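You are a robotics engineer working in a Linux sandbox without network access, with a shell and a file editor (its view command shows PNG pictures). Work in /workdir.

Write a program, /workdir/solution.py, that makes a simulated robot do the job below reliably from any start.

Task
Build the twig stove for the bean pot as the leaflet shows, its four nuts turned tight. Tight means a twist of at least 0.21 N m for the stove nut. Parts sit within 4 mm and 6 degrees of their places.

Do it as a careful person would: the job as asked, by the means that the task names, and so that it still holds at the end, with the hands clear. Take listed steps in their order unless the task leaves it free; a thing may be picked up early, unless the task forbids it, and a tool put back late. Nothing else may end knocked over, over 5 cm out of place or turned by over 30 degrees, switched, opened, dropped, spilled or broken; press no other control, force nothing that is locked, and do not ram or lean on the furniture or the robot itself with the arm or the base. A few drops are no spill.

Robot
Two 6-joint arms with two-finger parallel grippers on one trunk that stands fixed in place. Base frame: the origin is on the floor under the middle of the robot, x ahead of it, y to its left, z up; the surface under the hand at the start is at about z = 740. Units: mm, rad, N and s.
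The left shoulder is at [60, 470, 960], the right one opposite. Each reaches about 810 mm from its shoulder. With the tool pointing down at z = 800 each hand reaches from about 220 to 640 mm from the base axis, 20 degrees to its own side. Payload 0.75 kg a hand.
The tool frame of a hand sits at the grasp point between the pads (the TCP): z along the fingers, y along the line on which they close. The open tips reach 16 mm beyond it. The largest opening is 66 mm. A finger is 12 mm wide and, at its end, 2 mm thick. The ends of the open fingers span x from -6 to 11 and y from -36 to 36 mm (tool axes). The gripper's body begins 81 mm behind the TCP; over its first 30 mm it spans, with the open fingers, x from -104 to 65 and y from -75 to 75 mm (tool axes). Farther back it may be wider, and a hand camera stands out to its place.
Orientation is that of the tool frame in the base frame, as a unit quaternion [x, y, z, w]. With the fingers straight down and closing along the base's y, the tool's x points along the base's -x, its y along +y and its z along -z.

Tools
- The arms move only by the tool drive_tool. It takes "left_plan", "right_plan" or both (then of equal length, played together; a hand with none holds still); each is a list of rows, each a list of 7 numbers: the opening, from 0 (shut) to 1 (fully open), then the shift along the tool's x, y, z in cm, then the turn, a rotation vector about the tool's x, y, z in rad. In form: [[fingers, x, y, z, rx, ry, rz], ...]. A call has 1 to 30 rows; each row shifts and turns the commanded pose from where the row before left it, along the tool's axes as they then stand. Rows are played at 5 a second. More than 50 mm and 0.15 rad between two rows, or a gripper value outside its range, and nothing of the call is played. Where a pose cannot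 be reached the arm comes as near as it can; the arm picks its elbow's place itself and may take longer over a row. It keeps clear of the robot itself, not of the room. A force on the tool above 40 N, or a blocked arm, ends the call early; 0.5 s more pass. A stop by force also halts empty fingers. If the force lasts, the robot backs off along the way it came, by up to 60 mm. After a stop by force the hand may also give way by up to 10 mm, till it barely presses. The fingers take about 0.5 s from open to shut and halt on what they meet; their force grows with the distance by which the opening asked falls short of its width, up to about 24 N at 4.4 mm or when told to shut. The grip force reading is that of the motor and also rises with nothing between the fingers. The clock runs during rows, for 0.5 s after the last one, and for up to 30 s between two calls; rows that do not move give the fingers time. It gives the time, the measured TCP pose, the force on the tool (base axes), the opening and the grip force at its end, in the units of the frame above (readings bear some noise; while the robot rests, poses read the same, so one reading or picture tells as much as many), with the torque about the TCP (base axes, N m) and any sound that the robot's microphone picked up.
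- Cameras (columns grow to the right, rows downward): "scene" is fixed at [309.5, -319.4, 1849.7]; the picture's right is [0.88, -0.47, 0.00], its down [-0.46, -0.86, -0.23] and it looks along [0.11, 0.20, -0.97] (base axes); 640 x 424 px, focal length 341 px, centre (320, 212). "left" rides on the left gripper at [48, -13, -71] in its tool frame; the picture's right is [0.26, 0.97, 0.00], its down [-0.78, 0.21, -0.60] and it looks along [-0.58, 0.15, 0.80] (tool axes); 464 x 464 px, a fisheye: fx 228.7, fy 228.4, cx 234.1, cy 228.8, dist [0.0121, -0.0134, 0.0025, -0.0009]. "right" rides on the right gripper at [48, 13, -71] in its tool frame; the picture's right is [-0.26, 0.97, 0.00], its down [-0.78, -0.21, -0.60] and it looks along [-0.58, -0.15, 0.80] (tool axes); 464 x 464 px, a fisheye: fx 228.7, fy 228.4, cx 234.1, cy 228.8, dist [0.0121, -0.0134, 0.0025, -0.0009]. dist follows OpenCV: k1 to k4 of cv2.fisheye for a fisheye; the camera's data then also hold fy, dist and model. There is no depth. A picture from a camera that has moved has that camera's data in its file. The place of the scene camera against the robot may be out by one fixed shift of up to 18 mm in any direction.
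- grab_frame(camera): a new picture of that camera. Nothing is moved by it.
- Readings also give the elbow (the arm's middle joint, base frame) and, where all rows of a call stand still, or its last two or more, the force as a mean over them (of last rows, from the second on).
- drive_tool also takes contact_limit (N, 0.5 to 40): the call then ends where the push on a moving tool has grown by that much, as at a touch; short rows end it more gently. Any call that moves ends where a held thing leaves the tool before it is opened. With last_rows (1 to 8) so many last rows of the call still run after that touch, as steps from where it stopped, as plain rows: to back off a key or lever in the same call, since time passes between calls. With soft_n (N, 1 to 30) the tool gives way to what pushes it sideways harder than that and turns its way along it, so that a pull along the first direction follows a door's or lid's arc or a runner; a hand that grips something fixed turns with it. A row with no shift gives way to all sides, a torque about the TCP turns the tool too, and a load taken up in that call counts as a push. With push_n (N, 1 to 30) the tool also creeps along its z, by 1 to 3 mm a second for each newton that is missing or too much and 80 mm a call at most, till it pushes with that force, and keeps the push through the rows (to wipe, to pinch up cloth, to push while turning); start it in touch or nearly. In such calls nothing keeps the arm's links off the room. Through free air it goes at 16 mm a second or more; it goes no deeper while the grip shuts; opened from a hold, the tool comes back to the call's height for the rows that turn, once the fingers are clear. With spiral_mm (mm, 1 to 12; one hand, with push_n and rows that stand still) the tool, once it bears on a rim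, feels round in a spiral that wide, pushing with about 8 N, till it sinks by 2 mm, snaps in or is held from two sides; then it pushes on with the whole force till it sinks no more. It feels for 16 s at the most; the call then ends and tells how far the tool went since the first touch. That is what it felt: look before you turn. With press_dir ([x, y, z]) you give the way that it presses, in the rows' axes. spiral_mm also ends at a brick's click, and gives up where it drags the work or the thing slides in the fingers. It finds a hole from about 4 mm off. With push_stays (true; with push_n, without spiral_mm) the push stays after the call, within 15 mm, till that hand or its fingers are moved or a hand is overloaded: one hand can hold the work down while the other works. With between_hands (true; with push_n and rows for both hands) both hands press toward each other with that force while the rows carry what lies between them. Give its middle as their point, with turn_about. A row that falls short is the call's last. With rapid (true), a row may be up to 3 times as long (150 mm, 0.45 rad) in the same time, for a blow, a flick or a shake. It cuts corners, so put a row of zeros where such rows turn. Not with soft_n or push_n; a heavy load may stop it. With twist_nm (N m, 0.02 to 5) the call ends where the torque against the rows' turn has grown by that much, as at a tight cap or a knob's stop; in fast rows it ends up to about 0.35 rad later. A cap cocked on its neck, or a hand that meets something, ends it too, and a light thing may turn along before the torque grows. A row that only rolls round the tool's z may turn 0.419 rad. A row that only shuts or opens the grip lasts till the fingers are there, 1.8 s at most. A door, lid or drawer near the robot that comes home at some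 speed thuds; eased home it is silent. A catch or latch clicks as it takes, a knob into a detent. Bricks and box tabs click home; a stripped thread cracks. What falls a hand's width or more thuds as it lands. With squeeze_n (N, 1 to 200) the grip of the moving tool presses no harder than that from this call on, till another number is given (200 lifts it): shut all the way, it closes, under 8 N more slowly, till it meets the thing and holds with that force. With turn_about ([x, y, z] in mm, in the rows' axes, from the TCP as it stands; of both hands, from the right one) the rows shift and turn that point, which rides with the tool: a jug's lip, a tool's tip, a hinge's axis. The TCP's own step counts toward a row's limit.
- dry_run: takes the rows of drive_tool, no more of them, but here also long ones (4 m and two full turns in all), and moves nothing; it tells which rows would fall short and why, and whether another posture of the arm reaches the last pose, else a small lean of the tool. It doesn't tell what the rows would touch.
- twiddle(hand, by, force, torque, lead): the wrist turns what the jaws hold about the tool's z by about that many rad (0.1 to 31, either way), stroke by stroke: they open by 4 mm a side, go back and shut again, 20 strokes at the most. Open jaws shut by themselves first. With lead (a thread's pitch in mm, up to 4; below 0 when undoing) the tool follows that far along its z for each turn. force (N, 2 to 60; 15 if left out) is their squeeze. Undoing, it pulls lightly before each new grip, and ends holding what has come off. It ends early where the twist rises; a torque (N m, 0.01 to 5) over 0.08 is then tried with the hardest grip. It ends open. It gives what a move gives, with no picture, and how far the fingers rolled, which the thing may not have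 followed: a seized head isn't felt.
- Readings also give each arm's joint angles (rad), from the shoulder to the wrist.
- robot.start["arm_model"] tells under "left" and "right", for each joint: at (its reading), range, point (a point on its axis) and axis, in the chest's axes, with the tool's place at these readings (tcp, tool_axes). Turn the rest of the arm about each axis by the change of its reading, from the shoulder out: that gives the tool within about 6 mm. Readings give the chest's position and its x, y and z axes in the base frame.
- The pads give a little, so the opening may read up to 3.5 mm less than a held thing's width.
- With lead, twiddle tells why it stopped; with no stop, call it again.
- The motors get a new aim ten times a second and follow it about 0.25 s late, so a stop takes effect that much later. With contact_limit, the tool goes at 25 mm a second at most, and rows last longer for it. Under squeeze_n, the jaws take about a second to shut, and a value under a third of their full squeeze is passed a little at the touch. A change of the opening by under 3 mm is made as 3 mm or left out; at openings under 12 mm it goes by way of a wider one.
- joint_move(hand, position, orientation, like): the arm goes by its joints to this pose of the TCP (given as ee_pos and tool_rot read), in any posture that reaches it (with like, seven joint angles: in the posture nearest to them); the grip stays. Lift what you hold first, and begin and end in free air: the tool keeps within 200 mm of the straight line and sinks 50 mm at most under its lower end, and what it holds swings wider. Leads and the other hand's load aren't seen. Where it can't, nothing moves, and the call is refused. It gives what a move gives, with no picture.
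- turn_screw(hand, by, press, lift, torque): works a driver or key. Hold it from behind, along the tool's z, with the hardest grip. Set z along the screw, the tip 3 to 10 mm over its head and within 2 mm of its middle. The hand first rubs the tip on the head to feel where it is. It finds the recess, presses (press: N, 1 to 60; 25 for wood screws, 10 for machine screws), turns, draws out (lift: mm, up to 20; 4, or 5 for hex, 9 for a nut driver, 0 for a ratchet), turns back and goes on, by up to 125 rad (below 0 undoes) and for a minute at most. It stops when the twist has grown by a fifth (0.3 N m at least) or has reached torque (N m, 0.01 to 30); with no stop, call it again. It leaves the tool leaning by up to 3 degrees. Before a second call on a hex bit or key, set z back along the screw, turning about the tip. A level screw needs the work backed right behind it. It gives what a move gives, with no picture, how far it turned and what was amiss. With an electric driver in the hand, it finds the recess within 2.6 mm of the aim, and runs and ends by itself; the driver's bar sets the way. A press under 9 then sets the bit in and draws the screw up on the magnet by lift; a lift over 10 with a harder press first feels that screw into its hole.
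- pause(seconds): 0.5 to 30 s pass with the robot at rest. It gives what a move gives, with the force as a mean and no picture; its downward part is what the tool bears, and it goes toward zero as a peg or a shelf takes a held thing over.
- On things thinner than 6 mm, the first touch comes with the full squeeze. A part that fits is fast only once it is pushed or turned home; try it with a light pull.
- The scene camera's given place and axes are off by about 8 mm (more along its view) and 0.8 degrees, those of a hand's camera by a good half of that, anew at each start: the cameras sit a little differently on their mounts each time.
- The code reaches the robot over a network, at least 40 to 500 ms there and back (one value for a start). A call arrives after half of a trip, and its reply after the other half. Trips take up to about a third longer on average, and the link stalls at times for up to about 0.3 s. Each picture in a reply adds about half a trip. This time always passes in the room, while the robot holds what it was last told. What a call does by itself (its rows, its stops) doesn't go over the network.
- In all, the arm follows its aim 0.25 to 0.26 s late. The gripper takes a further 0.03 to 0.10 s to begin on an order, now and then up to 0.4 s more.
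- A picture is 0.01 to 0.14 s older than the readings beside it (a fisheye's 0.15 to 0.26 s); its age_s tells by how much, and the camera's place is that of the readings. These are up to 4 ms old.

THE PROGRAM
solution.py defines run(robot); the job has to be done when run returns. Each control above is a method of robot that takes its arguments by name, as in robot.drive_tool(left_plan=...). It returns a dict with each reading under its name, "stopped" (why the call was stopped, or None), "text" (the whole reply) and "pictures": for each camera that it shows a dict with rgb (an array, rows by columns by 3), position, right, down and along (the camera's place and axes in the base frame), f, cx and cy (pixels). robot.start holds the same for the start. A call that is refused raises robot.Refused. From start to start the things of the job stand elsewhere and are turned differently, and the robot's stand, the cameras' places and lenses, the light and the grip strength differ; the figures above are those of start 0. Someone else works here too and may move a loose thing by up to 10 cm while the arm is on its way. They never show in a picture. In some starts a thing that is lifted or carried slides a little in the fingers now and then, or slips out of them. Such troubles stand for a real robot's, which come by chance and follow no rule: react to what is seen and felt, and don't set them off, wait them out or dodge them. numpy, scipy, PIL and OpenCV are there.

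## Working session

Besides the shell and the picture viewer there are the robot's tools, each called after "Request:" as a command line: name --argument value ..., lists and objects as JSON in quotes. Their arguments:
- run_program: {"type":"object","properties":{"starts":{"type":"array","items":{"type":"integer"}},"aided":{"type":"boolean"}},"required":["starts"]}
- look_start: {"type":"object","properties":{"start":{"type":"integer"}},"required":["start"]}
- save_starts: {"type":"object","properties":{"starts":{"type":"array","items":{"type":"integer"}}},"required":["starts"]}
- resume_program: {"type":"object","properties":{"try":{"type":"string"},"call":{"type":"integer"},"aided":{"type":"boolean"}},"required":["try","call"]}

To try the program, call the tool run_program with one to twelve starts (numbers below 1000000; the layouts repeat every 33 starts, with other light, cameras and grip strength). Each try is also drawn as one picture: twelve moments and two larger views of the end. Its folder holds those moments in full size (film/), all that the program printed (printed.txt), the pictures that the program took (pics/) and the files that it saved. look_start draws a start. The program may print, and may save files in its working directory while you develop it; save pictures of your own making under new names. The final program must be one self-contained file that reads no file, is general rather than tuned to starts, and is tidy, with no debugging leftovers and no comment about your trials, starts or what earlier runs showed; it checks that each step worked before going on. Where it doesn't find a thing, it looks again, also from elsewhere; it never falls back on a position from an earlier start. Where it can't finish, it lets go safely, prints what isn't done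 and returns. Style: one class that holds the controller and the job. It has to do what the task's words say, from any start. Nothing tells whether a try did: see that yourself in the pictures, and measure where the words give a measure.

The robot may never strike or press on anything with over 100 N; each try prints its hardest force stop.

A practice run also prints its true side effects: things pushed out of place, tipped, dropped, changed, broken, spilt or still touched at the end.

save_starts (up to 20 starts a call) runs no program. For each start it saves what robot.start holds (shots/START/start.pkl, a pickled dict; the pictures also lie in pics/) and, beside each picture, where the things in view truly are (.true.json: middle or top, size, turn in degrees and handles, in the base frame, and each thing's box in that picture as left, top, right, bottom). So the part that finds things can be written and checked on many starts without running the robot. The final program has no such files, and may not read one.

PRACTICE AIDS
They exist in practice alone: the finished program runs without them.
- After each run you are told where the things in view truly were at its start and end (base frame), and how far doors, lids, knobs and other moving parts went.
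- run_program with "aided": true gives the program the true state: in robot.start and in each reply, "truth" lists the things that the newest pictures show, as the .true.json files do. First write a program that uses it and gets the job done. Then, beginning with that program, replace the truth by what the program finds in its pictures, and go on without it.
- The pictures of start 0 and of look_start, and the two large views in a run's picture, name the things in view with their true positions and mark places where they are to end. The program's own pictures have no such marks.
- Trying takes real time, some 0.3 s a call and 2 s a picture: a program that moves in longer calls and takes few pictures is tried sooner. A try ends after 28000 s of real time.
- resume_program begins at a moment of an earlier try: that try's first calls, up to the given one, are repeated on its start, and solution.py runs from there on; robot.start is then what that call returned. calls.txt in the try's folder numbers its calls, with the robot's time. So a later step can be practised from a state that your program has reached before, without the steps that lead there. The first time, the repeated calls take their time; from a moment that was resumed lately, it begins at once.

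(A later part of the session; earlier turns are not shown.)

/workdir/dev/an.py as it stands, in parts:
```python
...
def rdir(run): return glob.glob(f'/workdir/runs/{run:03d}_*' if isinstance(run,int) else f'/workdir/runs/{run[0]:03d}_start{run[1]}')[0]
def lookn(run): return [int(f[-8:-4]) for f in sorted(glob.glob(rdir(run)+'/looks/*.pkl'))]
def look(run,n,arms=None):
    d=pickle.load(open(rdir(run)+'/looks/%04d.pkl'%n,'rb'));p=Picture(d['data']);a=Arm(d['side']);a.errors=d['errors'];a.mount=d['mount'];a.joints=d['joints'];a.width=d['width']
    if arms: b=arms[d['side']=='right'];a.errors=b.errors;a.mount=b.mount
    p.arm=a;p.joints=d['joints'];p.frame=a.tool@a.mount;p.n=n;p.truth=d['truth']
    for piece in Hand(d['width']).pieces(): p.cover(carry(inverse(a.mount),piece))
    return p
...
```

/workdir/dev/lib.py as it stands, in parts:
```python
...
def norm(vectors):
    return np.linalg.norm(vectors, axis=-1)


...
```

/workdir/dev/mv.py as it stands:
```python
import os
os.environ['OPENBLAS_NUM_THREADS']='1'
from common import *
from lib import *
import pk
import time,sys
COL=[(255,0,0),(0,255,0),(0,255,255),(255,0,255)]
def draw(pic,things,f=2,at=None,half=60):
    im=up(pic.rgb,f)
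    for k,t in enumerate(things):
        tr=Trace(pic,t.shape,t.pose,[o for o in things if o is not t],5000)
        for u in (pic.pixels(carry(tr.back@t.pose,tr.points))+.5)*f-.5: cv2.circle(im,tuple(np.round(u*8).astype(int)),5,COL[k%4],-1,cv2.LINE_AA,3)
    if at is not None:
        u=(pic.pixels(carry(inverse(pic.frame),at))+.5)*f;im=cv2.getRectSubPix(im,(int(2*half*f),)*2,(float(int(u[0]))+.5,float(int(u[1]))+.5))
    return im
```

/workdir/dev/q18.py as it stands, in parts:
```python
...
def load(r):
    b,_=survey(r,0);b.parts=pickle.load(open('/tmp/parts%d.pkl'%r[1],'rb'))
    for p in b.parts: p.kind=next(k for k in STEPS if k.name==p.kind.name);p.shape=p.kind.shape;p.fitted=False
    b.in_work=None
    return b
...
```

```bash
cd /workdir/dev; cat src/a_head.py src/b_shape.py src/c_parts.py
```

```text
"""Builds the twig stove with two arms, guided by the hand cameras.

Lengths are in mm and angles in rad. A pose is a 4 x 4 matrix that takes points of a frame into
its parent's; a small change of pose is six numbers, a shift and a rotation vector.
"""
import itertools
from functools import cached_property

import cv2
import numpy as np
from scipy.linalg import block_diag
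from scipy.optimize import linear_sum_assignment
from scipy.spatial.transform import Rotation

cv2.setNumThreads(1)

DEG = np.pi / 180
X, Y, Z = np.eye(3)
DOWN = np.diag([-1.0, 1, -1])


# ------------------------------------------------------------------------------------- poses

def pose(place=(0, 0, 0), turn=None):
    result = np.eye(4)
    result[:3, 3] = place
    if turn is not None:
        result[:3, :3] = turn
    return result


def poses(places, turns):
    result = np.tile(np.eye(4), (len(places), 1, 1))
    result[:, :3, 3], result[:, :3, :3] = places, turns
    return result


def rotation(vector):
    return cv2.Rodrigues(np.asarray(vector, float))[0]


def rotation_vector(matrix):
    return Rotation.from_matrix(matrix[:3, :3]).as_rotvec()


def turned(vector):
    return pose(turn=rotation(vector))


def inverse(frame):
    return pose(-frame[:3, :3].T @ frame[:3, 3], frame[:3, :3].T)


def carry(frame, points):
    return np.asarray(points) @ frame[:3, :3].T + frame[:3, 3]


def carry_all(frames, points):
    return points @ frames[:, :3, :3].transpose(0, 2, 1) + frames[:, None, :3, 3]


def from_change(change):
    return pose(change[:3], rotation(change[3:]))


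def to_change(frame):
    return np.r_[frame[:3, 3], rotation_vector(frame)]


def far_apart(first, second):
    return norm(to_change(inverse(first) @ second) / [14, 14, 14, 0.3, 0.3, 0.3]) > 1


def raised(frame, height, up=Z):
    return pose(height * up) @ frame


def upright(frame, height):
    """The frame set level at this height."""
    return pose((*frame[:2, 3], height), rotation(Z * np.arctan2(frame[1, 0], frame[0, 0])))


def spins(count):
    """So many evenly spread turns about the z axis."""
    return np.array([turned(Z * 2 * np.pi * index / count) for index in range(count)])


def grid(x0, x1, y0, y1, step):
    return np.array([(x, y, 0) for x in np.arange(x0, x1 + 1, step) for y in np.arange(y0, y1 + 1, step)], float)


def between(start, end, shares):
    """Poses on the straight way from one pose to another."""
    twist = rotation_vector(end @ inverse(start))
    return np.array([pose(start[:3, 3] + share * (end - start)[:3, 3], rotation(share * twist) @ start[:3, :3])
                     for share in shares])


def norm(vectors):
    return np.linalg.norm(vectors, axis=-1)


def unit(vectors):
    return vectors / (norm(vectors)[..., None] + 1e-12)


def adjoint(frame):
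    """Takes a small change of pose from a frame into its parent."""
    result = np.kron(np.eye(2), frame[:3, :3])
    result[:3, 3:] = np.cross(frame[:3, 3], frame[:3, :3].T).T
    return result


def doubt(shift, turn, about=None):
    """Covariance of a pose; shift (mm) and turn (degrees) are deviations in the frame `about`."""
    spread = np.diag(np.r_[np.ones(3) * shift, np.ones(3) * turn * DEG] ** 2)
    return spread if about is None else adjoint(about) @ spread @ adjoint(about).T
def show(frame): return (to_change(frame) / [1, 1, 1, DEG, DEG, DEG]).round(1) #DEV

# ------------------------------------------------------------------------------------ shapes

class Shape:
    """A solid of boxes (x0, x1, y0, y1, z0, z1) and rods (x, y, radius, z0, z1), less bores.

    Bores are given like rods. Rings (centre, axis, radius) are further outlines on its faces.
    Between the two heights `rounded` it shows no edges; if `chamfered`, only its silhouette counts close by.
    """

    def __init__(self, boxes=(), rods=(), bores=(), rings=(), rounded=(0, 0), chamfered=False, step=2.5):
        boxes = np.sort(np.array(boxes, float).reshape(-1, 3, 2))
        self.low, self.high = boxes[..., 0], boxes[..., 1]
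        self.rods = np.array(rods, float).reshape(-1, 5)
        self.bores = np.array(bores, float).reshape(-1, 5)
        self.rings, self.rounded, self.chamfered, self.step = rings, rounded, chamfered, step
        corners = [self.low, self.high]
        for x, y, radius, z0, z1 in self.rods:
            corners.append([[x - radius, y - radius, z0], [x + radius, y + radius, z1]])
        corners = np.vstack(corners)
        self.bounds = np.array([corners.min(0), corners.max(0)])
        self.middle = self.bounds.mean(0)
        self.radius = norm(self.bounds[1] - self.middle)

    @staticmethod
    def _rod_distance(points, rods):
        across = np.hypot(points[:, None, 0] - rods[:, 0], points[:, None, 1] - rods[:, 1]) - rods[:, 2]
        along = np.maximum(rods[:, 3] - points[:, None, 2], points[:, None, 2] - rods[:, 4])
        outside = np.hypot(np.maximum(across, 0), np.maximum(along, 0))
        return (outside + np.minimum(np.maximum(across, along), 0)).min(1, initial=1e6)

    def distance(self, points):
        """Distance of each point from the surface, below zero inside."""
        beyond = np.maximum(self.low - points[:, None], points[:, None] - self.high)
        boxes = norm(np.maximum(beyond, 0)) + np.minimum(beyond.max(2), 0)
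        solid = np.minimum(boxes.min(1, initial=1e6), self._rod_distance(points, self.rods))
        return np.maximum(solid, -self._rod_distance(points, self.bores))

    def _line(self, start, end):
        count = max(4, round(norm(end - start) / self.step))
        share = (np.arange(count)[:, None] + 0.5) / count
        return start + share * (end - start), np.tile((end - start) / count, (count, 1))

    def _circle(self, centre, axis, radius):
        count = max(12, round(2 * np.pi * radius / self.step))
        angle = np.arange(count)[:, None] * 2 * np.pi / count
        first = np.roll(axis, 1)
        outward = np.cos(angle) * first + np.sin(angle) * np.cross(axis, first)
        return centre + radius * outward, np.cross(axis, outward) * 2 * np.pi * radius / count, outward

    @cached_property
    def creases(self):
        """Points on the solid's edges, each with the short piece of edge that it stands for."""
        pieces = []
        for low, high in zip(self.low, self.high):
            for axis, first, second in itertools.product(range(3), (0, 1), (0, 1)):
                start = np.where(np.roll([0, first, second], axis), high, low)
                end = np.where(np.roll([1, first, second], axis), high, low)
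                points, runs = self._line(start, end)
                pieces.append((points, runs, np.tile(np.roll(Y, axis), (len(points), 1))))
        for x, y, radius, *heights in np.vstack([self.rods, self.bores]):
            pieces += [self._circle(np.array([x, y, z]), Z, radius) for z in heights]
        points, runs, first = (np.vstack(column) for column in zip(*pieces))
        second = np.cross(unit(runs), first)
        filled = sum(self.distance(points + a * first + b * second) < 0
                     for a, b in itertools.product((-0.2, 0.2), repeat=2))
        return points[filled % 2 == 1], runs[filled % 2 == 1]

    def outline(self, eye):
        """The edges, the rings that face this point, and the flanks of the rods as seen from it."""
        pieces = [self.creases] + [self._circle(centre, axis, radius)[:2] for centre, axis, radius in self.rings
                                   if abs(unit(eye - centre) @ axis) > 0.35]
        for x, y, radius, z0, z1 in self.rods:
            away = np.hypot(eye[0] - x, eye[1] - y)
            if away > 1.2 * radius:
                for side in (-1, 1):
                    angle = np.arctan2(eye[1] - y, eye[0] - x) + side * np.arccos(radius / away)
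                    foot = np.array([x + radius * np.cos(angle), y + radius * np.sin(angle), 0])
                    pieces.append(self._line(foot + z0 * Z, foot + z1 * Z))
        points, runs = (np.vstack(column) for column in zip(*pieces))
        sharp = (points[:, 2] <= self.rounded[0]) | (points[:, 2] >= self.rounded[1])
        if self.chamfered and norm(eye) < 165:
            sharp &= self.distance(points + unit(points - eye)) > -0.01
        return points[sharp], runs[sharp]

    @cached_property
    def balls(self):
        """Balls (x, y, z, radius) of no size along the edges, which stand for the solid on a move."""
        points = self.creases[0]
        points = points[np.unique(np.round(points / 7), axis=0, return_index=True)[1]]
        return np.c_[points, np.zeros(len(points))]

    @staticmethod
    def _through_circles(points, ways, rods):
        dx, dy = points[:, :1] - rods[:, 0], points[:, 1:2] - rods[:, 1]
        square = ways[:, :1] ** 2 + ways[:, 1:2] ** 2
        nearest = -(dx * ways[:, :1] + dy * ways[:, 1:2]) / square
        half = np.sqrt(np.maximum(nearest ** 2 - (dx * dx + dy * dy - rods[:, 2] ** 2) / square, 0))
        return nearest - half, nearest + half

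    @staticmethod
    def _through_slabs(points, ways, low, high):
        enter, leave = 0.0, np.inf
        for axis in range(points.shape[1]):
            first = (low[:, axis] - points[:, axis, None]) / ways[:, axis, None]
            second = (high[:, axis] - points[:, axis, None]) / ways[:, axis, None]
            enter = np.maximum(enter, np.minimum(first, second))
            leave = np.minimum(leave, np.maximum(first, second))
        return enter, leave

    def hides(self, points, eye, margin=-0.05):
        """Which points the solid, grown by the margin, hides from the eye."""
        ways = unit(eye - points) + 1e-9
        enter, leave = self._through_slabs(points, ways, self.bounds[:1] - margin, self.bounds[1:] + margin)
        hidden = (enter < leave)[:, 0]
        if not hidden.any():
            return hidden
        points, ways = points[hidden], ways[hidden]
        rods = self.rods + margin * np.array([0, 0, 1, -1, 1])
        box_in, box_out = self._through_slabs(points, ways, self.low - margin, self.high + margin)
        end_in, end_out = self._through_slabs(points[:, 2:], ways[:, 2:], rods[:, 3:4], rods[:, 4:])
        rod_in, rod_out = self._through_circles(points, ways, rods)
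        enter = np.hstack([box_in, np.maximum(end_in, rod_in)])
        leave = np.hstack([box_out, np.minimum(end_out, rod_out)])
        struck = (enter < leave) & (enter < norm(eye - points)[:, None])
        for bore in self.bores - margin * np.array([0, 0, 1, 0, 0]):
            bore_in, bore_out = self._through_circles(points, ways, bore[None])
            struck &= (enter < bore_in) | (leave > bore_out)
        hidden[hidden] = struck.any(1)
        return hidden


class Thing:
    """A shape at a pose. A part of the stove also has a kind."""

    def __init__(self, shape, frame, kind=None):
        self.shape, self.pose, self.kind, self.fitted = shape, frame, kind, False

    @property
    def middle(self):
        return carry(self.pose, self.shape.middle)


class Place:
    """Where a part can be put: a pose on the base, the top or the board.

    entry: the height over it at which the part begins to be guided
    fall: the height over it at which the part is let go
    onward: the effort of getting the part from here to its seat
    """

    def __init__(self, host, frame, entry=0.0, fall=0.0, onward=np.inf):
        self.host, self.frame, self.entry, self.fall, self.onward = host, frame, entry, fall, onward

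    @property
    def pose(self):
        return self.host.pose @ self.frame

    @property
    def up(self):
        return self.host.pose[:3, 2]

    def over(self, frames, height):
        return raised(frames, height, self.up)

    def bears_out(self, match):
        """Whether a match begun here shows a part that is here; one that has gone deep in can't be far off."""
        return match.share > 0.48 and match.surprise < 20 + self.entry / 2

    def guides(self, part):
        """Whether the part is so far in that it would slide home."""
        offset = carry(inverse(self.pose), part.pose[:3, 3])
        return norm(offset[:2]) < 7 and offset[2] < self.entry / 2

    def has(self, part):
        """Whether the part sits here; a nut may still be up on its stud."""
        seen = inverse(self.pose) @ part.pose
        askew = min(norm(rotation_vector(seen @ fold)) for fold in part.kind.folds)
        return (norm(seen[:2, 3]) < 3.5 and -3.5 < seen[2, 3] < max(3.5, 1.2 * self.fall)
                and askew < (12 if part.kind.round else 4) * DEG)


def screened(points, eye, things):
    """Which of the points the things hide from the eye."""
    hidden = np.zeros(len(points), bool)
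    for thing in things:
        back = inverse(thing.pose)
        hidden |= thing.shape.hides(carry(back, points), carry(back, eye), 0.7)
    return hidden


def clearance(frames, balls, things, most=30.0):
    """For each frame, the least gap between the things and the balls that ride in that frame."""
    centres = carry_all(frames, balls[:, :3])
    radii = np.broadcast_to(balls[:, 3], centres.shape[:2])
    gaps = np.full(radii.shape, most)
    for thing in things:
        near = norm(centres - thing.middle) < thing.shape.radius + radii + gaps
        local = carry(inverse(thing.pose), centres[near])
        close = norm(local - np.clip(local, *thing.shape.bounds)) <= np.maximum(radii[near] + gaps[near], 0)
        near[near] = close
        gaps[near] = np.minimum(gaps[near], thing.shape.distance(local[close]) - radii[near])
    return gaps.min(1)


def gap_at(point, things):
    return min(thing.shape.distance(carry(inverse(thing.pose), [point]))[0] for thing in things)

# ------------------------------------------------------------------------------------- parts

def mirrored(boxes):
    """The boxes and their mirror images to the left and right."""
    return [(x0, x1, side * y0, side * y1, z0, z1) for x0, x1, y0, y1, z0, z1 in boxes for side in SIDES]


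def all_round(boxes):
    """The boxes and their copies on the other three sides of a square."""
    result = list(boxes)
    for _ in range(3):
        boxes = [(-y0, -y1, x0, x1, z0, z1) for x0, x1, y0, y1, z0, z1 in boxes]
        result += boxes
    return result


SIDES = (-1, 1)
TABLE, BOARD_TOP = 740.0, 752.0
STUDS = [(75 * x, 75 * y) for x in SIDES for y in SIDES]
BAR_PITCH = 13.33
FEET = [(x, 75 * side, 0) for x in (-122, 75) for side in SIDES]
REST_HOLES = [(61, 0), (0, 61), (-61, 0), (0, -61)]
VENTS = [((14.5 * index, 1.6 * side, 89), Y, 2.7) for index in range(-3, 4) for side in SIDES]

BRICK_RACKS, WALL_RACKS = (-130, -178, -226), (-273, -313, -353, -393)
STRIP_HOLES = (-135, -185, -235, -285, -339, -381)

SLAB_AND_STRIP = [(-160, 160, -425, 425, -12, 0), (-100, -70, -401, -115, 0, 16)]
BOARD = Shape(
    SLAB_AND_STRIP
    + [(30, 120, y + 2 * side, y + 6.5 * side, 0, 20) for y in WALL_RACKS for side in SIDES]
    + [(50, 110, y + 11 * side, y + 16 * side, 0, 18) for y in BRICK_RACKS for side in SIDES],
    bores=[(-85, y, 4.5, 0.3, 16) for y in STRIP_HOLES])
BASE = Shape(
    [(-134.3, 87, -87.2, 87.2, 10.5, 20.1), (69.5, 72, -47, 47, 20, 30.2)]
    + mirrored([(-47, 47, 69.5, 72, 20, 30.2), (46, 72, 44.4, 47, 20, 30.2),
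                (44.4, 47, 46, 72, 20, 30.2), (-47, -44.4, 46, 72, 20, 30.2)])
    + all_round([(46, 48.5, -48.5, 48.5, 20, 30.2), (68.2, 82, 68.2, 82, 20, 120)]
                + mirrored([(60.5, 75, 69.5, 72.6, 20, 119), (60.5, 75, 77.5, 80.5, 20, 119)])),
    [(x, y, 3, 120, 139) for x, y in STUDS] + [(-113.2, 21 * side, 9, 20, 33.8) for side in SIDES],
    [(-113.2, 21 * side, 4.5, 20.1, 33.8) for side in SIDES])
PAN = Shape([(-44, 44, -44, 44, 0, 2)] + all_round([(42, 44, -44, 44, 0, 22)]))
GRATE = Shape([(-44, 44, BAR_PITCH * index - 4, BAR_PITCH * index + 4, 8, 13.2) for index in range(-3, 4)]
              + [(33 * side, 44 * side, -44, 44, 8, 13.2) for side in SIDES] + [(-17.7, 17.7, -3.6, 3.6, 13, 29)]
              + all_round([(33, 40, 33, 40, 0, 8)]))
BRICK = Shape([(-43, 43, -9, 9, 0, 86)])
WALL = Shape([(-67, 67, -1.6, 1.6, 0, 99)], rings=VENTS)
FRONT = Shape([(-67, 67, -1.6, 1.6, 0, 31), (-67, 67, -1.6, 1.6, 79.3, 99)]
              + [(34 * side, 67 * side, -1.6, 1.6, 0, 99) for side in SIDES], rings=VENTS)
TOP = Shape([(-87, 87, -87, 87, 0, 3)], [(0, 0, 42.1, 3, 19)],
            [(0, 0, 39, 0, 19)] + [(x, y, 4.5, 0, 3) for x, y in STUDS] + [(x, y, 4.8, 0, 3) for x, y in REST_HOLES])
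NUT = Shape(rods=[(0, 0, 8, 0, 3.8), (0, 0, 13.8, 3.8, 15)], bores=[(0, 0, 3.7, 0, 15)], step=0.8)
REST = Shape(rods=[(0, 0, 3.6, 0, 13), (0, 0, 9.5, 13, 41), (0, 0, 7.2, 41, 45)], rounded=(40.9, 44.9), step=0.8)
BAR = Shape([(-28.9, 28.9, -6, 6, 23.7, 36)],
            [(21 * side, 0, *leg) for side in SIDES for leg in ((2.9, 0.3, 4), (3.4, 4, 23.7))],
            rounded=(3.9, 4.1), chamfered=True, step=1)
STOVE = Shape([(-135, 87, -87, 87, 0, 20), (-122, -104, -30, 30, 0, 34), (-89, 89, -89, 89, 0, 155)])
RACKED_BOXES = ([(37, 123, y - 9, y + 9, 0, 86) for y in BRICK_RACKS]
                + [(8, 142, y - 1.5, y + 1.5, 0, 99) for y in WALL_RACKS])
RACKED = Shape(RACKED_BOXES)
LAID_BOARD = Shape(SLAB_AND_STRIP + RACKED_BOXES + [(-27, 147, 241, 415, 10, 13)])
LEAFLET = Shape([(180 + 45 * step, 650, -40, 540, -12, 35 + 42 * step) for step in range(5)])
WALL_AND_SILL = Shape([(-300, 1000, -700, -615, 0, 1800), (-300, 1000, -700, -545, 1140, 1240)])
TABLE_TOP = Shape([(180, 1000, -900, 900, TABLE - 40, TABLE)])
STAND = Shape([(-200, 183, -650, 650, 700, 836)], [(60, 470 * side, 70, 836, 1000) for side in SIDES])
GRIPPER = Shape([(-25, 25, -78, 78, -100, -72), (25, 68, -30, 30, -95, -64), (-112, 0, -27, 27, -135, -94),
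                 (-30, 30, -30, 30, -235, -100)])
PINCH = np.array([4.0, 0, 11])


def at(x, y, z, heading=0):
    return pose((x, y, z), rotation(Z * heading * DEG))


class Kind:
    """What all parts of one sort have in common.

    folds: in how many turns about its z axis the part is the same; None if it is round
    seats: its places on the base; those of the nuts and the rests are on the top
    racks: the places on the board that are made for it
    leans: the turns (degrees) by which it may be tipped when it lies about
    poises: the leans (degrees) in which it may be laid down on the way
    pinches: where to take it, the best first: frames along whose y axis the fingers close, each with the width there
    tilts: by how many degrees the hand may lean, about the line on which the fingers close
    gape: the room to leave at each finger
    entry, fall: those of its seats
    weight: in N, where it is enough to make the arm sag
    """

    def __init__(self, name, shape, folds, seats, racks, leans, poises, pinches, tilts, gape, entry, fall=0, weight=0):
        self.name, self.shape, self.seats, self.racks = name, shape, seats, racks
        self.gape, self.entry, self.fall, self.weight = gape, entry, fall, weight
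        self.round, self.small = folds is None, shape.radius < 50
        self.folds = spins(folds or 20)
        self.stances = [stance for lean in [0 * X, *leans] for stance in self._stances(lean, 24 if self.small else 48)]
        self.poises = [stance for lean in poises for stance in self._stances(lean * X, 8 if self.small else 12)]
        self.grips, self.widths, self.strains = map(np.array, zip(*[
            (pinch @ pose(turn=rotation(Y * tilt * DEG) @ DOWN) @ pose(-PINCH), width, 0.2 * rank)
            for rank, group in enumerate(pinches) for pinch, width in group
            for tilt in sorted({side * tilt for tilt in tilts for side in SIDES})]))

    def squared(self, frame):
        """The same pose; a round part's is turned about its axis so that its y axis is level."""
        return frame @ turned(Z * np.arctan2(frame[2, 1], frame[2, 0])) if self.round else frame

    def flat(self, frame):
        """The pose, tipped about the part's middle so that it stands or lies flat."""
        up = frame[2, :3]
        axes = np.array([Z, unit(up * [1, 1, 0])]) if self.round else np.eye(3)
        nearest = max([*axes, *-axes], key=lambda axis: axis @ up)
        return frame @ pose(self.shape.middle) @ turned(np.cross(nearest, up)) @ pose(-self.shape.middle)

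    def _stances(self, lean, headings):
        """The part, tipped like this, with its middle over the origin and its foot on the ground, in all headings."""
        frame = turned(lean * DEG) @ pose(-self.shape.middle)
        frames = spins(headings) @ raised(frame, -carry(frame, self.shape.creases[0])[:, 2].min())
        return frames if norm(lean) % 180 else frames[:len(frames) // len(self.folds)]


ALL_TILTS = range(0, 151, 10)
PANS = Kind("ash pan", PAN, 4, [at(0, 0, 20)], [at(95, 165, 0)], [], [0],
            [[(at(x, 43, 17, heading), 2) for x in {off, -off} for heading in (0, 180)] for off in (0, 12, 24)],
            range(0, 49, 6), gape=10, entry=10.2, fall=1)
GRATES = Kind("fire grate", GRATE, 2, [at(0, 0, 34)], [at(-30, 165, 0)], [12 * X, 12 * Y], [0],
              [[(at(0, 0, 24), 7.2)], [(at(9 * side, 0, 24), 7.2) for side in SIDES], [(at(0, 0, 24, 90), 35.4)]],
              range(0, 49, 4), gape=11, entry=8)
BRICKS = Kind("fire brick", BRICK, 2, [at(59, 0, 20, 90), at(0, 59, 20), at(0, -59, 20)],
              [at(80, y, 0) for y in BRICK_RACKS], [90 * X], [0],
              [[(at(x, 0, 74), 18) for x in {off, -off}] for off in (0, 14, 26)], range(0, 55, 6),
              gape=7, entry=10.2)
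EDGE_PINCHES = [[(at(x, 0, 89), 2.6) for x in {off, -off}] for off in (0, 15, 30)]
WALLS = Kind("stove wall", WALL, 2, [at(75, 0, 20, 90), at(0, 75, 20), at(0, -75, 20)],
             [at(75, y, 0) for y in WALL_RACKS[1:]], [90 * X], [], EDGE_PINCHES, range(0, 55, 6),
             gape=8, entry=99, fall=3)
FRONTS = Kind("stove front", FRONT, 2, [at(-75, 0, 20, 90)], [at(75, WALL_RACKS[0], 0)], [90 * X], [],
              EDGE_PINCHES, range(0, 55, 6), gape=8, entry=99, fall=3)
TOPS = Kind("stove top", TOP, 4, [at(0, 0, 120)], [at(60, 328, 10)], [], [0],
            [[(at(0, 0, 0, around) @ at(0, 40.5, 11.5, heading), 3.3)
              for around in (0, 30, 60) for heading in (0, 180)]], range(0, 41, 8), gape=9, entry=19, weight=7)
NUTS = Kind("stove nut", NUT, None, [at(x, y, 3) for x, y in STUDS], [], [22 * X, 45 * X, 68 * X, 90 * X, 180 * X],
            [0, 90], [[(at(0, 0, 11), 27)]], ALL_TILTS, gape=9, entry=16, fall=8)
RESTS = Kind("pot rest", REST, None, [at(x, y, -10) for x, y in REST_HOLES],
             [at(-85, y, 3) for y in STRIP_HOLES[:4]], [70 * X, 90 * X, 180 * X], [90],
             [[(at(0, 0, 33), 19)]], ALL_TILTS, gape=10, entry=13, fall=1)
BARS = Kind("twig bar", BAR, 2, [at(-113.2, 0, 20, 90)], [at(-85, np.mean(STRIP_HOLES[4:]), 0, 90)],
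            [17 * Y, 65 * X, 90 * X, 115 * X, 180 * X], [90],
            [[(at(0, 0, 31), 11.8)] + [(at(0, 0, 30) @ turned(90 * side * DEG * X), 12.2) for side in SIDES],
             [(at(0, 0, 31, 90), 57.4)]], ALL_TILTS, gape=10, entry=13.8, fall=1)
BASE_HOLDS = [(at(-113.2, 21 * side, 28), 18, 18) for side in SIDES] + [(at(70.7, 10 * side, 27, 90), 2, 2.5) for side in SIDES]
BASE_GRIPS = [(np.array([pinch @ fold @ pose(turn=rotation(Y * tilt * DEG) @ DOWN) @ pose(-PINCH)
                         for fold in spins(folds) for tilt in range(-30, 31, 6)]), width) for pinch, folds, width in BASE_HOLDS]
SHEETS = [WALLS, FRONTS]
STEPS = [PANS, GRATES, BRICKS, WALLS, FRONTS, TOPS, NUTS, RESTS, BARS]
```

```bash
cd /workdir/dev; cat src/h_find.py src/d_wsearch.py; cat an.py; cat v.py; cat zz.py
```

```text
    def screens(self, picture, thing):
        """What may hide the thing in a hand camera's picture."""
        things = [*self.things(), *self.other(picture.arm).bulk(), picture.arm.load]
        return [other for other in things if other not in (thing, None) and other.shape is not TABLE_TOP]

    def locate(self, picture, thing, guess, spread, *others):
        """Matches a thing near a guess of its pose; or more widely around other guesses, if it fits clearly better."""
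        screens = self.screens(picture, thing)
        match = Fit([picture], thing.shape, guess, spread, screens).best()
        if match.share < 0.6 + 0.2 * self.setbacks and match.length and others:
            wide = [Fit([picture], thing.shape, each, 8 * spread, screens).best(6) for each in others]
            self.note('    wide', match.share, max(wide, key=merit).share, show(inverse(guess) @ max(wide, key=merit).pose)) #DEV
            match = max((each for each in wide if each.share > match.share + 0.1 and each.length > 0.6 * match.length),
                        key=merit, default=match)
        self.mark(picture, thing.shape, match) #DEV
        return match

    def drift(self, picture, mark):
        """The match of a large thing, which shows how far the camera is from where the arm has it."""
        eye = pose(carry(inverse(mark.pose), picture.eye))
        spread = doubt((2.3, 2.3, 0.2), (0.3, 0.3, 0.45), eye) if mark is self.board else doubt(2.3, 0.45, eye)
        match = self.locate(picture, mark, mark.pose, spread, mark.pose)
        self.note('drift', match.share, match.length, match.surprise, show(inverse(mark.pose) @ match.pose)) #DEV
        return match

    def steady(self, picture, mark):
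        """The picture, with its camera's pose corrected by a large thing, if enough of that shows."""
        match = self.drift(picture, mark)
        if match.length > 500 and match.share > 0.43:
            picture.frame = mark.pose @ inverse(match.pose) @ picture.frame
        return picture

    def view(self, target, distance, shunned=(), slant=20):
        """A list with one picture of the target, by the free hand that sees it best; empty if neither does."""
        views = [(*self.viewpoint(arm, target, distance, slant * DEG, self.things(), self.things(), shunned, 830), arm)
                 for arm in self.arms if not arm.load]
        _, tool, arm = min(views, key=lambda each: each[0])
        if tool is None:
            return []
        self.travel(arm, tool, 66)
        return [self.steady(self.look(arm), self.board)]

    def two_views(self, target, distance):
        pictures = self.view(target, distance)
        return pictures + self.view(target, distance, [picture.eye for picture in pictures], 35)

    def search(self, kinds, pictures, rounds):
        """Finds such parts in the pictures, and goes on looking where they may be till none is lacking."""
        for count in range(rounds + 1):
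            search = Search(pictures, self.board, self.things())
            self.parts += search.find(kinds, max(0.54 - 0.03 * count, 0.45))
            kinds = search.wanted
            self.say('search', count, [kind.name for kind in kinds], np.round(search.leads[:2]).tolist()) #DEV
            if not kinds or count == rounds:
                break
            for target in search.leads[:2] + search.blind_spots(50 + 25 * count, 2 + count):
                near = [picture.eye for picture in pictures if norm(picture.eye - target) < 280]
                pictures = pictures + self.view(target, 200, near)

    def stove(self):
        return [part for part in self.parts if part.fitted] + [self.base]

    def shift_stove(self, change):
        for thing in self.stove():
            thing.pose = change @ thing.pose

    def off_stove(self, thing):
        return gap_at(thing.middle, [Thing(STOVE, self.base.pose)])

    def find_stove(self):
        """Measures the pose of the base and what is fitted to it anew; by the top, once that hides the base."""
        mark = next(thing for thing in self.stove() if thing.shape in (TOP, BASE))
        pictures, before = self.two_views(mark.middle, 260), mark.pose

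        def fit(guess):
            screens = [Thing(thing.shape, guess @ inverse(before) @ thing.pose) if thing.fitted else thing
                       for thing in self.things(mark) if thing.kind]
            return Fit(pictures, mark.shape, guess, doubt((4, 4, 1.5), (0.6, 0.6, 2.5)), screens).best()

        stances = [turned(Z * angle * DEG) @ pose(turn=before[:3, :3]) for angle in range(-40, 41, 2)]
        places = before[:3, 3] + grid(-112, 112, -112, 112, 4)
        guesses = scan(pictures, mark.shape, stances, places, most=150)[:3] if pictures else []
        match = max(map(fit, [before] + [guess for _, guess in guesses]), key=merit)
        self.say('base', match.share, match.length, show(inverse(before) @ match.pose)) #DEV
        if match.share < 0.35:
            raise Setback("the stove was not found again")
        self.shift_stove(match.pose @ inverse(before))

    def find_part(self, part):
        """Finds a part that may have slipped or been moved: in a seat, where it was, below there, else anywhere."""
        kind, others = part.kind, self.things(part)
        spot = np.r_[part.middle[:2], Search([], self.board, others).ground(part.middle[None]) + part.shape.middle[2]]
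        pictures = self.two_views(spot, 130 + 1.5 * part.shape.radius)

        def fit(guess, shift, turn):
            return Fit(pictures, part.shape, guess, doubt(shift, turn, pose(part.shape.middle)), others).best(8)

        search = Search(pictures, self.board, others)
        matches = [resting(pictures, kind, fit(part.pose, 5, 10 if kind.small else 4), others), search.identify(kind, spot)]
        match = max((each for each in matches if search.plausible(kind, each)), key=support, default=Match(part.pose))
        self.say('found', kind.name, match.share, match.length, show(inverse(part.pose) @ match.pose)) #DEV
        seat = min(self.vacant(kind), key=lambda place: norm((place.pose - part.pose)[:2, 3]))
        seated = fit(seat.pose, 1, 0.5) if norm((seat.pose - part.pose)[:2, 3]) < 20 else Match(seat.pose)
        self.note('    in seat', seated.share, seated.length, seated.surprise) #DEV
        if seat.bears_out(seated) and support(seated) > 0.6 * support(match):
            part.pose = seat.pose
        elif match.share > 0.5:
            part.pose = match.pose
        else:
            self.parts.remove(part)
            self.search([kind], pictures, 5)
def nearest_views(pictures, point, things, count=4):
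    showing = [picture for picture in pictures if picture.shows(point[None], things)[0]]
    return sorted(showing, key=lambda picture: norm(picture.eye - point))[:count]


def resting(pictures, kind, match, others):
    """The match of a part; or that of the part set flat, if that is about as good."""
    guess = kind.flat(match.pose)
    spread = doubt(2, (1, 1, 4), inverse(guess) @ pose(carry(guess, kind.shape.middle)))
    flat = Fit(pictures, kind.shape, guess, spread, others).best(2)
    return Match(flat.pose, max(flat.share, match.share), flat.length) if flat.share > match.share - 0.04 else match


class Search:
    """Looks for loose parts on and around the board, in pictures from several sides."""

    AREA, STEP = (-260, 260, -540, 540), 4
    DECKS = {BOARD: 0, BASE: 20, TOP: 3}

    def __init__(self, pictures, board, known):
        self.pictures, self.board, self.known = pictures, board, list(known)
        self.spots = carry(board.pose, grid(*self.AREA, self.STEP))
        self.layout = (self.AREA[1] - self.AREA[0]) // self.STEP + 1, -1
        self.views = np.zeros(len(self.spots))
        self.wanted, self.leads = [], []

    def ground(self, points):
        """The height of what a thing would lie on at each of these points."""
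        heights = np.full(len(points), TABLE)
        for thing in self.known:
            if thing.shape in self.DECKS:
                local, (low, high) = carry(inverse(thing.pose), points)[:, :2], thing.shape.bounds[:, :2]
                over = ((local > low) & (local < high)).all(1)
                heights = np.maximum(heights, over * (thing.pose[2, 3] + self.DECKS[thing.shape]))
        return heights

    def peaks(self, values, places, size, count, least):
        values = cv2.GaussianBlur(values.reshape(self.layout), (0, 0), size / self.STEP).ravel()
        found = []
        while len(found) < count and values.max() > least:
            found.append(places[values.argmax()])
            values[norm(places - found[-1]) < 18 + 2 * size] = 0
        return found

    def hints(self, size, count):
        """The likeliest places of unknown things of this size."""
        self.spots[:, 2] = self.ground(self.spots)
        points = np.vstack([self.spots + height * Z for height in (10, 20, 30)])
        votes, views = np.zeros(len(points)), np.zeros(len(points))
        for picture in self.pictures:
            weights = np.clip((450 - norm(points - picture.eye)) / 130, 0, 1)
            shown = (weights > 0) & (points[:, 0] > 195)
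            shown[shown] = picture.shows(points[shown], self.known)
            cells = picture.cells(picture.pixels(carry(inverse(picture.frame), points[shown])))
            votes[shown] += weights[shown] * picture.enclosure(self.outlined(self.known))[cells]
            views[shown] += weights[shown]
        self.views = views.reshape(3, -1).mean(0)
        votes = (votes / (views + 0.4)).reshape(3, -1) ** 2
        return self.peaks(votes.max(0), self.spots + np.outer(10 + 10 * votes.argmax(0), Z), size, count, 0.02)

    def blind_spots(self, margin, count):
        """The places that the pictures show least, of those within the margin around the board."""
        around = BOARD.distance(carry(inverse(self.board.pose), self.spots)) < margin
        unseen = np.clip(2 - self.views, 0, 2) ** 2 * around * (self.spots[:, 0] > 195)
        return self.peaks(unseen, self.spots + 15 * Z, 35, count, 0.1)

    def identify(self, kind, place):
        """The best match of such a part about this place, in any of its stances."""
        pictures = nearest_views(self.pictures, place, self.known)
        if not pictures:
            return Match(pose(place))
        reach = 0.55 * kind.shape.radius
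        offsets = grid(-reach, reach, -reach, reach, 3 if kind.small else 4)
        heights = self.ground(place + 1.5 * offsets)
        places = np.vstack([offsets + (*place[:2], height)
                            for height in np.linspace(heights.min(), heights.max(), 3 if np.ptp(heights) else 1)])
        guesses = scan(pictures[:3], kind.shape, kind.stances, places, self.near(place), 50 if kind.small else 150)
        spread = doubt(2, 7, pose(kind.shape.middle))
        match = max((Fit(pictures, kind.shape, guess, spread, self.near(place)).best(2)
                     for score, guess in guesses[:3] if score >= 0.85 * guesses[0][0]), key=merit)
        return resting(pictures, kind, match, self.near(place)) if match.share > 0.4 else match

    def near(self, place):
        return [thing for thing in self.known if gap_at(place, [thing]) < 90]

    def outlined(self, things):
        return [thing for thing in things if thing.kind or thing.shape in self.DECKS]

    def borrowed(self, kind, match):
        """How much of the matched outline runs along edges of known things."""
        middle = carry(match.pose, kind.shape.middle)
        near = self.outlined(self.near(middle))
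        return np.concatenate([[0]] + [picture.explained(near, 5)[Trace(picture, kind.shape, match.pose, near, 200).cells]
                                       for picture in nearest_views(self.pictures, middle, near)]).mean()

    def plausible(self, kind, match):
        """Whether enough of the matched part shows, in two pictures from near by, and it lies where nothing else does."""
        middle, rim = carry(match.pose, kind.shape.middle), carry(match.pose, kind.shape.balls[:, :3])
        views = [picture for picture in self.pictures
                 if norm(picture.eye - middle) < 400 and picture.shows(rim, self.near(middle)).mean() > 0.2]
        return (match.length > 100 and len(views) > 1 and middle[2] > self.ground(middle[None])[0]
                and not any(other.kind and norm(other.middle - middle) < 20 for other in self.known)
                and gap_at(middle, self.known) > 2 and clearance(match.pose[None], kind.shape.balls, self.known)[0] > -6
                and not (kind.small and match.share - 0.4 * self.borrowed(kind, match) < 0.39))

    def accept(self, kind, match, least):
        """Takes a plausible match for a wanted part if its share is good enough."""
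        fits = kind in self.wanted and match.share > least and self.plausible(kind, match)
        self.log.append((kind.name, match.share, match.length, carry(match.pose, kind.shape.middle), fits)) #DEV
        if fits:
            sunk = TABLE - carry(match.pose, kind.shape.balls[:, :3])[:, 2].min()
            self.known.append(Thing(kind.shape, raised(match.pose, max(0, sunk)), kind))
            self.wanted.remove(kind)
        return fits

    def find(self, kinds, least):
        """As many parts of this list of kinds as the pictures show; `least` is the share that will do at a pinch."""
        self.wanted, before = list(kinds), len(self.known)
        self.log = [] #DEV
        large = [kind for kind in STEPS[::-1] if kind in kinds and not kind.small]
        racked, weak = [Thing(kind.shape, self.board.pose @ rack, kind) for kind in large for rack in kind.racks], []
        for guess in racked:
            others = [thing for thing in self.known[:before] + racked if norm(thing.middle - guess.middle) > 15]
            pictures = nearest_views(self.pictures, carry(guess.pose, (guess.shape.bounds[1] + 2) * Z), others)
            weak.append((guess.kind, Fit(pictures, guess.shape, guess.pose, doubt((3, 3, 1), 2), others).best()))
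            self.accept(*weak[-1], 0.55 if guess.kind in (PANS, GRATES) else 0.42)
        for group in [[kind] for kind in large] + [[kind for kind in STEPS if kind.small]]:
            if set(group) & set(self.wanted):
                for place in self.hints(*((4, 10 + len(self.wanted)) if group[0].small else (22, 7))):
                    matches = [(kind, self.identify(kind, place)) for kind in group if kind in self.wanted]
                    if matches:
                        weak.append(max(matches, key=lambda pair: pair[1].merit))
                        self.accept(*weak[-1], 0.66)
                for kind, match in sorted(weak, key=lambda pair: -pair[1].merit):
                    if kind in group and not self.accept(kind, match, least if kind.small else min(least, 0.48)) and kind in self.wanted:
                        self.leads.append(carry(match.pose, kind.shape.middle))
        self.leads = [lead for lead in self.leads if gap_at(lead, self.known) > 3]
        return self.known[before:]


"""offline analysis of Dev runs"""
from mv import *
def rdir(run): return glob.glob(f'/workdir/runs/{run:03d}_*' if isinstance(run,int) else f'/workdir/runs/{run[0]:03d}_start{run[1]}')[0]
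def lookn(run): return [int(f[-8:-4]) for f in sorted(glob.glob(rdir(run)+'/looks/*.pkl'))]
def look(run,n,arms=None):
    d=pickle.load(open(rdir(run)+'/looks/%04d.pkl'%n,'rb'));p=Picture(d['data']);a=Arm(d['side']);a.errors=d['errors'];a.mount=d['mount'];a.joints=d['joints'];a.width=d['width']
    if arms: b=arms[d['side']=='right'];a.errors=b.errors;a.mount=b.mount
    p.arm=a;p.joints=d['joints'];p.frame=a.tool@a.mount;p.n=n;p.truth=d['truth']
    for piece in Hand(d['width']).pieces(): p.cover(carry(inverse(a.mount),piece))
    return p
def stream(path):
    f=open(path,'rb');o=[]
    try:
        while 1: o.append(pickle.load(f))
    except Exception: return o
def ck(run,n=None):
    fs=sorted(glob.glob(rdir(run)+'/ck_*.pkl'),key=lambda f:int(f.split('_')[-1][:-4]))
    return pickle.load(open(fs[-1] if n is None else fs[0] if n==0 else rdir(run)+'/ck_%d.pkl'%n,'rb'))
def lab(im,t):
    im=np.ascontiguousarray(im).copy();cv2.putText(im,str(t),(4,18),0,.6,(255,255,0),2);return im
def surveys():
    o={}
    for d in sorted(glob.glob('/workdir/runs/*/ck_*.pkl')):
        r,s=d.split('/')[-2].split('_start')
        if 19<=int(r)<=23: o[int(s)]=(int(r),int(s))
    return [o[k] for k in sorted(o)]
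def filepic(f):
    d=json.load(open(f[:-4]+'.json'));d['rgb']=cv2.imread(f)[...,::-1];return Picture(d)
def survey(r,pics=True):
    c=ck(r);b=StoveBuilder.__new__(StoveBuilder);b.step=None;b.setbacks=0;b.__dict__.update(c);b.note=b.say=lambda *a:None
    for t,s in zip(b.fixtures,(TABLE_TOP,STAND,BOARD,BASE,LEAFLET,WALL_AND_SILL)): t.shape=s
    aside=min(b.board.pose[1,3],-18)
    if len(b.fixtures)<6: b.fixtures.append(Thing(WALL_AND_SILL,pose(Y*aside)))
    for a in b.arms: a.__dict__.update({**Arm(a.side).__dict__,**{k:v for k,v in a.__dict__.items() if k!='home'}})
    b.right.elbow_room=20-aside
    return b,[look(r,n,b.arms) for n in lookn(r)] if pics else None
def truths(r):
    seen={}
    for n,k,kw,rep in stream(rdir(r)+'/replies.pkl'):
        for t in rep.get('truth') or []:
            if not any(u['name']==t['name'] and norm(np.subtract(u['centre'],t['centre']))<6 for u in seen.values()): seen[len(seen)]=t
    return list(seen.values())
def state(run,n=None):
    b=StoveBuilder.__new__(StoveBuilder);b.__dict__.update(ck(run,n));b.note=b.say=lambda *a:None;b.mark=lambda *a:None
    return b
"""v.py RUN[:START] n n ... : looks with their fits drawn (n<0: none drawn)"""
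from an import *
a=sys.argv[1].split(':');r=int(a[0]) if len(a)==1 else tuple(map(int,a))
ms=stream(rdir(r)+'/marks.pkl');ns=[int(x) for x in sys.argv[2:]];f=2 if len(ns)<=2 else 1.4 if len(ns)<=3 else 1;ims=[]
for n in ns:
    p=look(r,abs(n));p.rgb=np.uint8(255*(p.rgb/255.)**.75);im=up(p.rgb,f)
    for k,(m,sh,T,share) in enumerate([x for x in ms if x[0]==n]):
        tr=Trace(p,sh,p.frame@T,[],900)
        for u in (p.pixels(carry(T,tr.points))+.5)*f-.5: cv2.circle(im,tuple(np.round(u*8).astype(int)),5,COL[k%4],-1,cv2.LINE_AA,3)
    ims.append(lab(im,abs(n)))
save('a.png',tile(ims,min(len(ns),4 if len(ns)>6 or len(ns)==4 else 3)))
"""zz.py RUN:START:n:K ... : crops round the K-th fit of each look"""
from an import *
A=[];B=[];S=220
for a in sys.argv[1:]:
    *r,n,K=map(int,a.split(':'));r=tuple(r);p=look(r,n);m,sh,T,share=[x for x in stream(rdir(r)+'/marks.pkl') if x[0]==n][K]
    u=p.pixels(carry(T,Trace(p,sh,p.frame@T,[],900).points));c=(u.min(0)+u.max(0))/2;h=(u.max(0)-u.min(0)).max()/2+18;f=S/2/h
    M=np.array([[f,0,S/2-f*c[0]],[0,f,S/2-f*c[1]]]);im=cv2.warpAffine(np.uint8(255*(p.rgb/255.)**.75),M,(S,S),flags=cv2.INTER_CUBIC);A.append(lab(im,n))
    for v in (u-c)*f+S/2: cv2.circle(im,tuple(np.round(v*8).astype(int)),5,COL[0],-1,cv2.LINE_AA,3)
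    B.append(lab(im,round(share,2)))
save('a.png',tile(A+B,len(A)));print('drawn')
```

```bash
cd /workdir/dev; python v.py 58:107 801 -806 -808 -810 -812 -820 && python - <<'E'
from an import *
for n in (801,806,808,810):
    p=look((58,107),n)
    print(n,[t for t in p.truth if 'bar' in t['name']])
ns=lookn((58,107))
last=None
for n in ns:
    d=pickle.load(open(rdir((58,107))+'/looks/%04d.pkl'%n,'rb'))
    for t in d['truth'] or []:
        if 'bar' in t['name']:
            if last is None or norm(np.subtract(t['centre'],last))>1.5: print(n,t['centre'],t.get('tilt'),t.get('yaw'),t.get('size'));last=t['centre']
E
```

```text
801 [{'name': 'twig bar', 'centre': [204.0, -340.0, 751.0], 'size': [58.0, 12.0, 36.0], 'yaw': 121.0, 'tilt': 111, 'foot_top_z': [739.0, 764.0]}]
806 [{'name': 'twig bar', 'centre': [204.0, -340.0, 751.0], 'size': [58.0, 12.0, 36.0], 'yaw': 121.0, 'tilt': 111, 'foot_top_z': [739.0, 764.0]}]
808 [{'name': 'twig bar', 'centre': [204.0, -340.0, 751.0], 'size': [58.0, 12.0, 36.0], 'yaw': 121.0, 'tilt': 111, 'foot_top_z': [739.0, 764.0]}]
810 [{'name': 'twig bar', 'centre': [204.0, -340.0, 751.0], 'size': [58.0, 12.0, 36.0], 'yaw': 121.0, 'tilt': 111, 'foot_top_z': [739.0, 764.0]}]
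5 [221.0, -327.0, 764.0] 17 134.0 [58.0, 12.0, 36.0]
43 [205.0, -340.0, 752.0] 113 121.0 [58.0, 12.0, 36.0]
```

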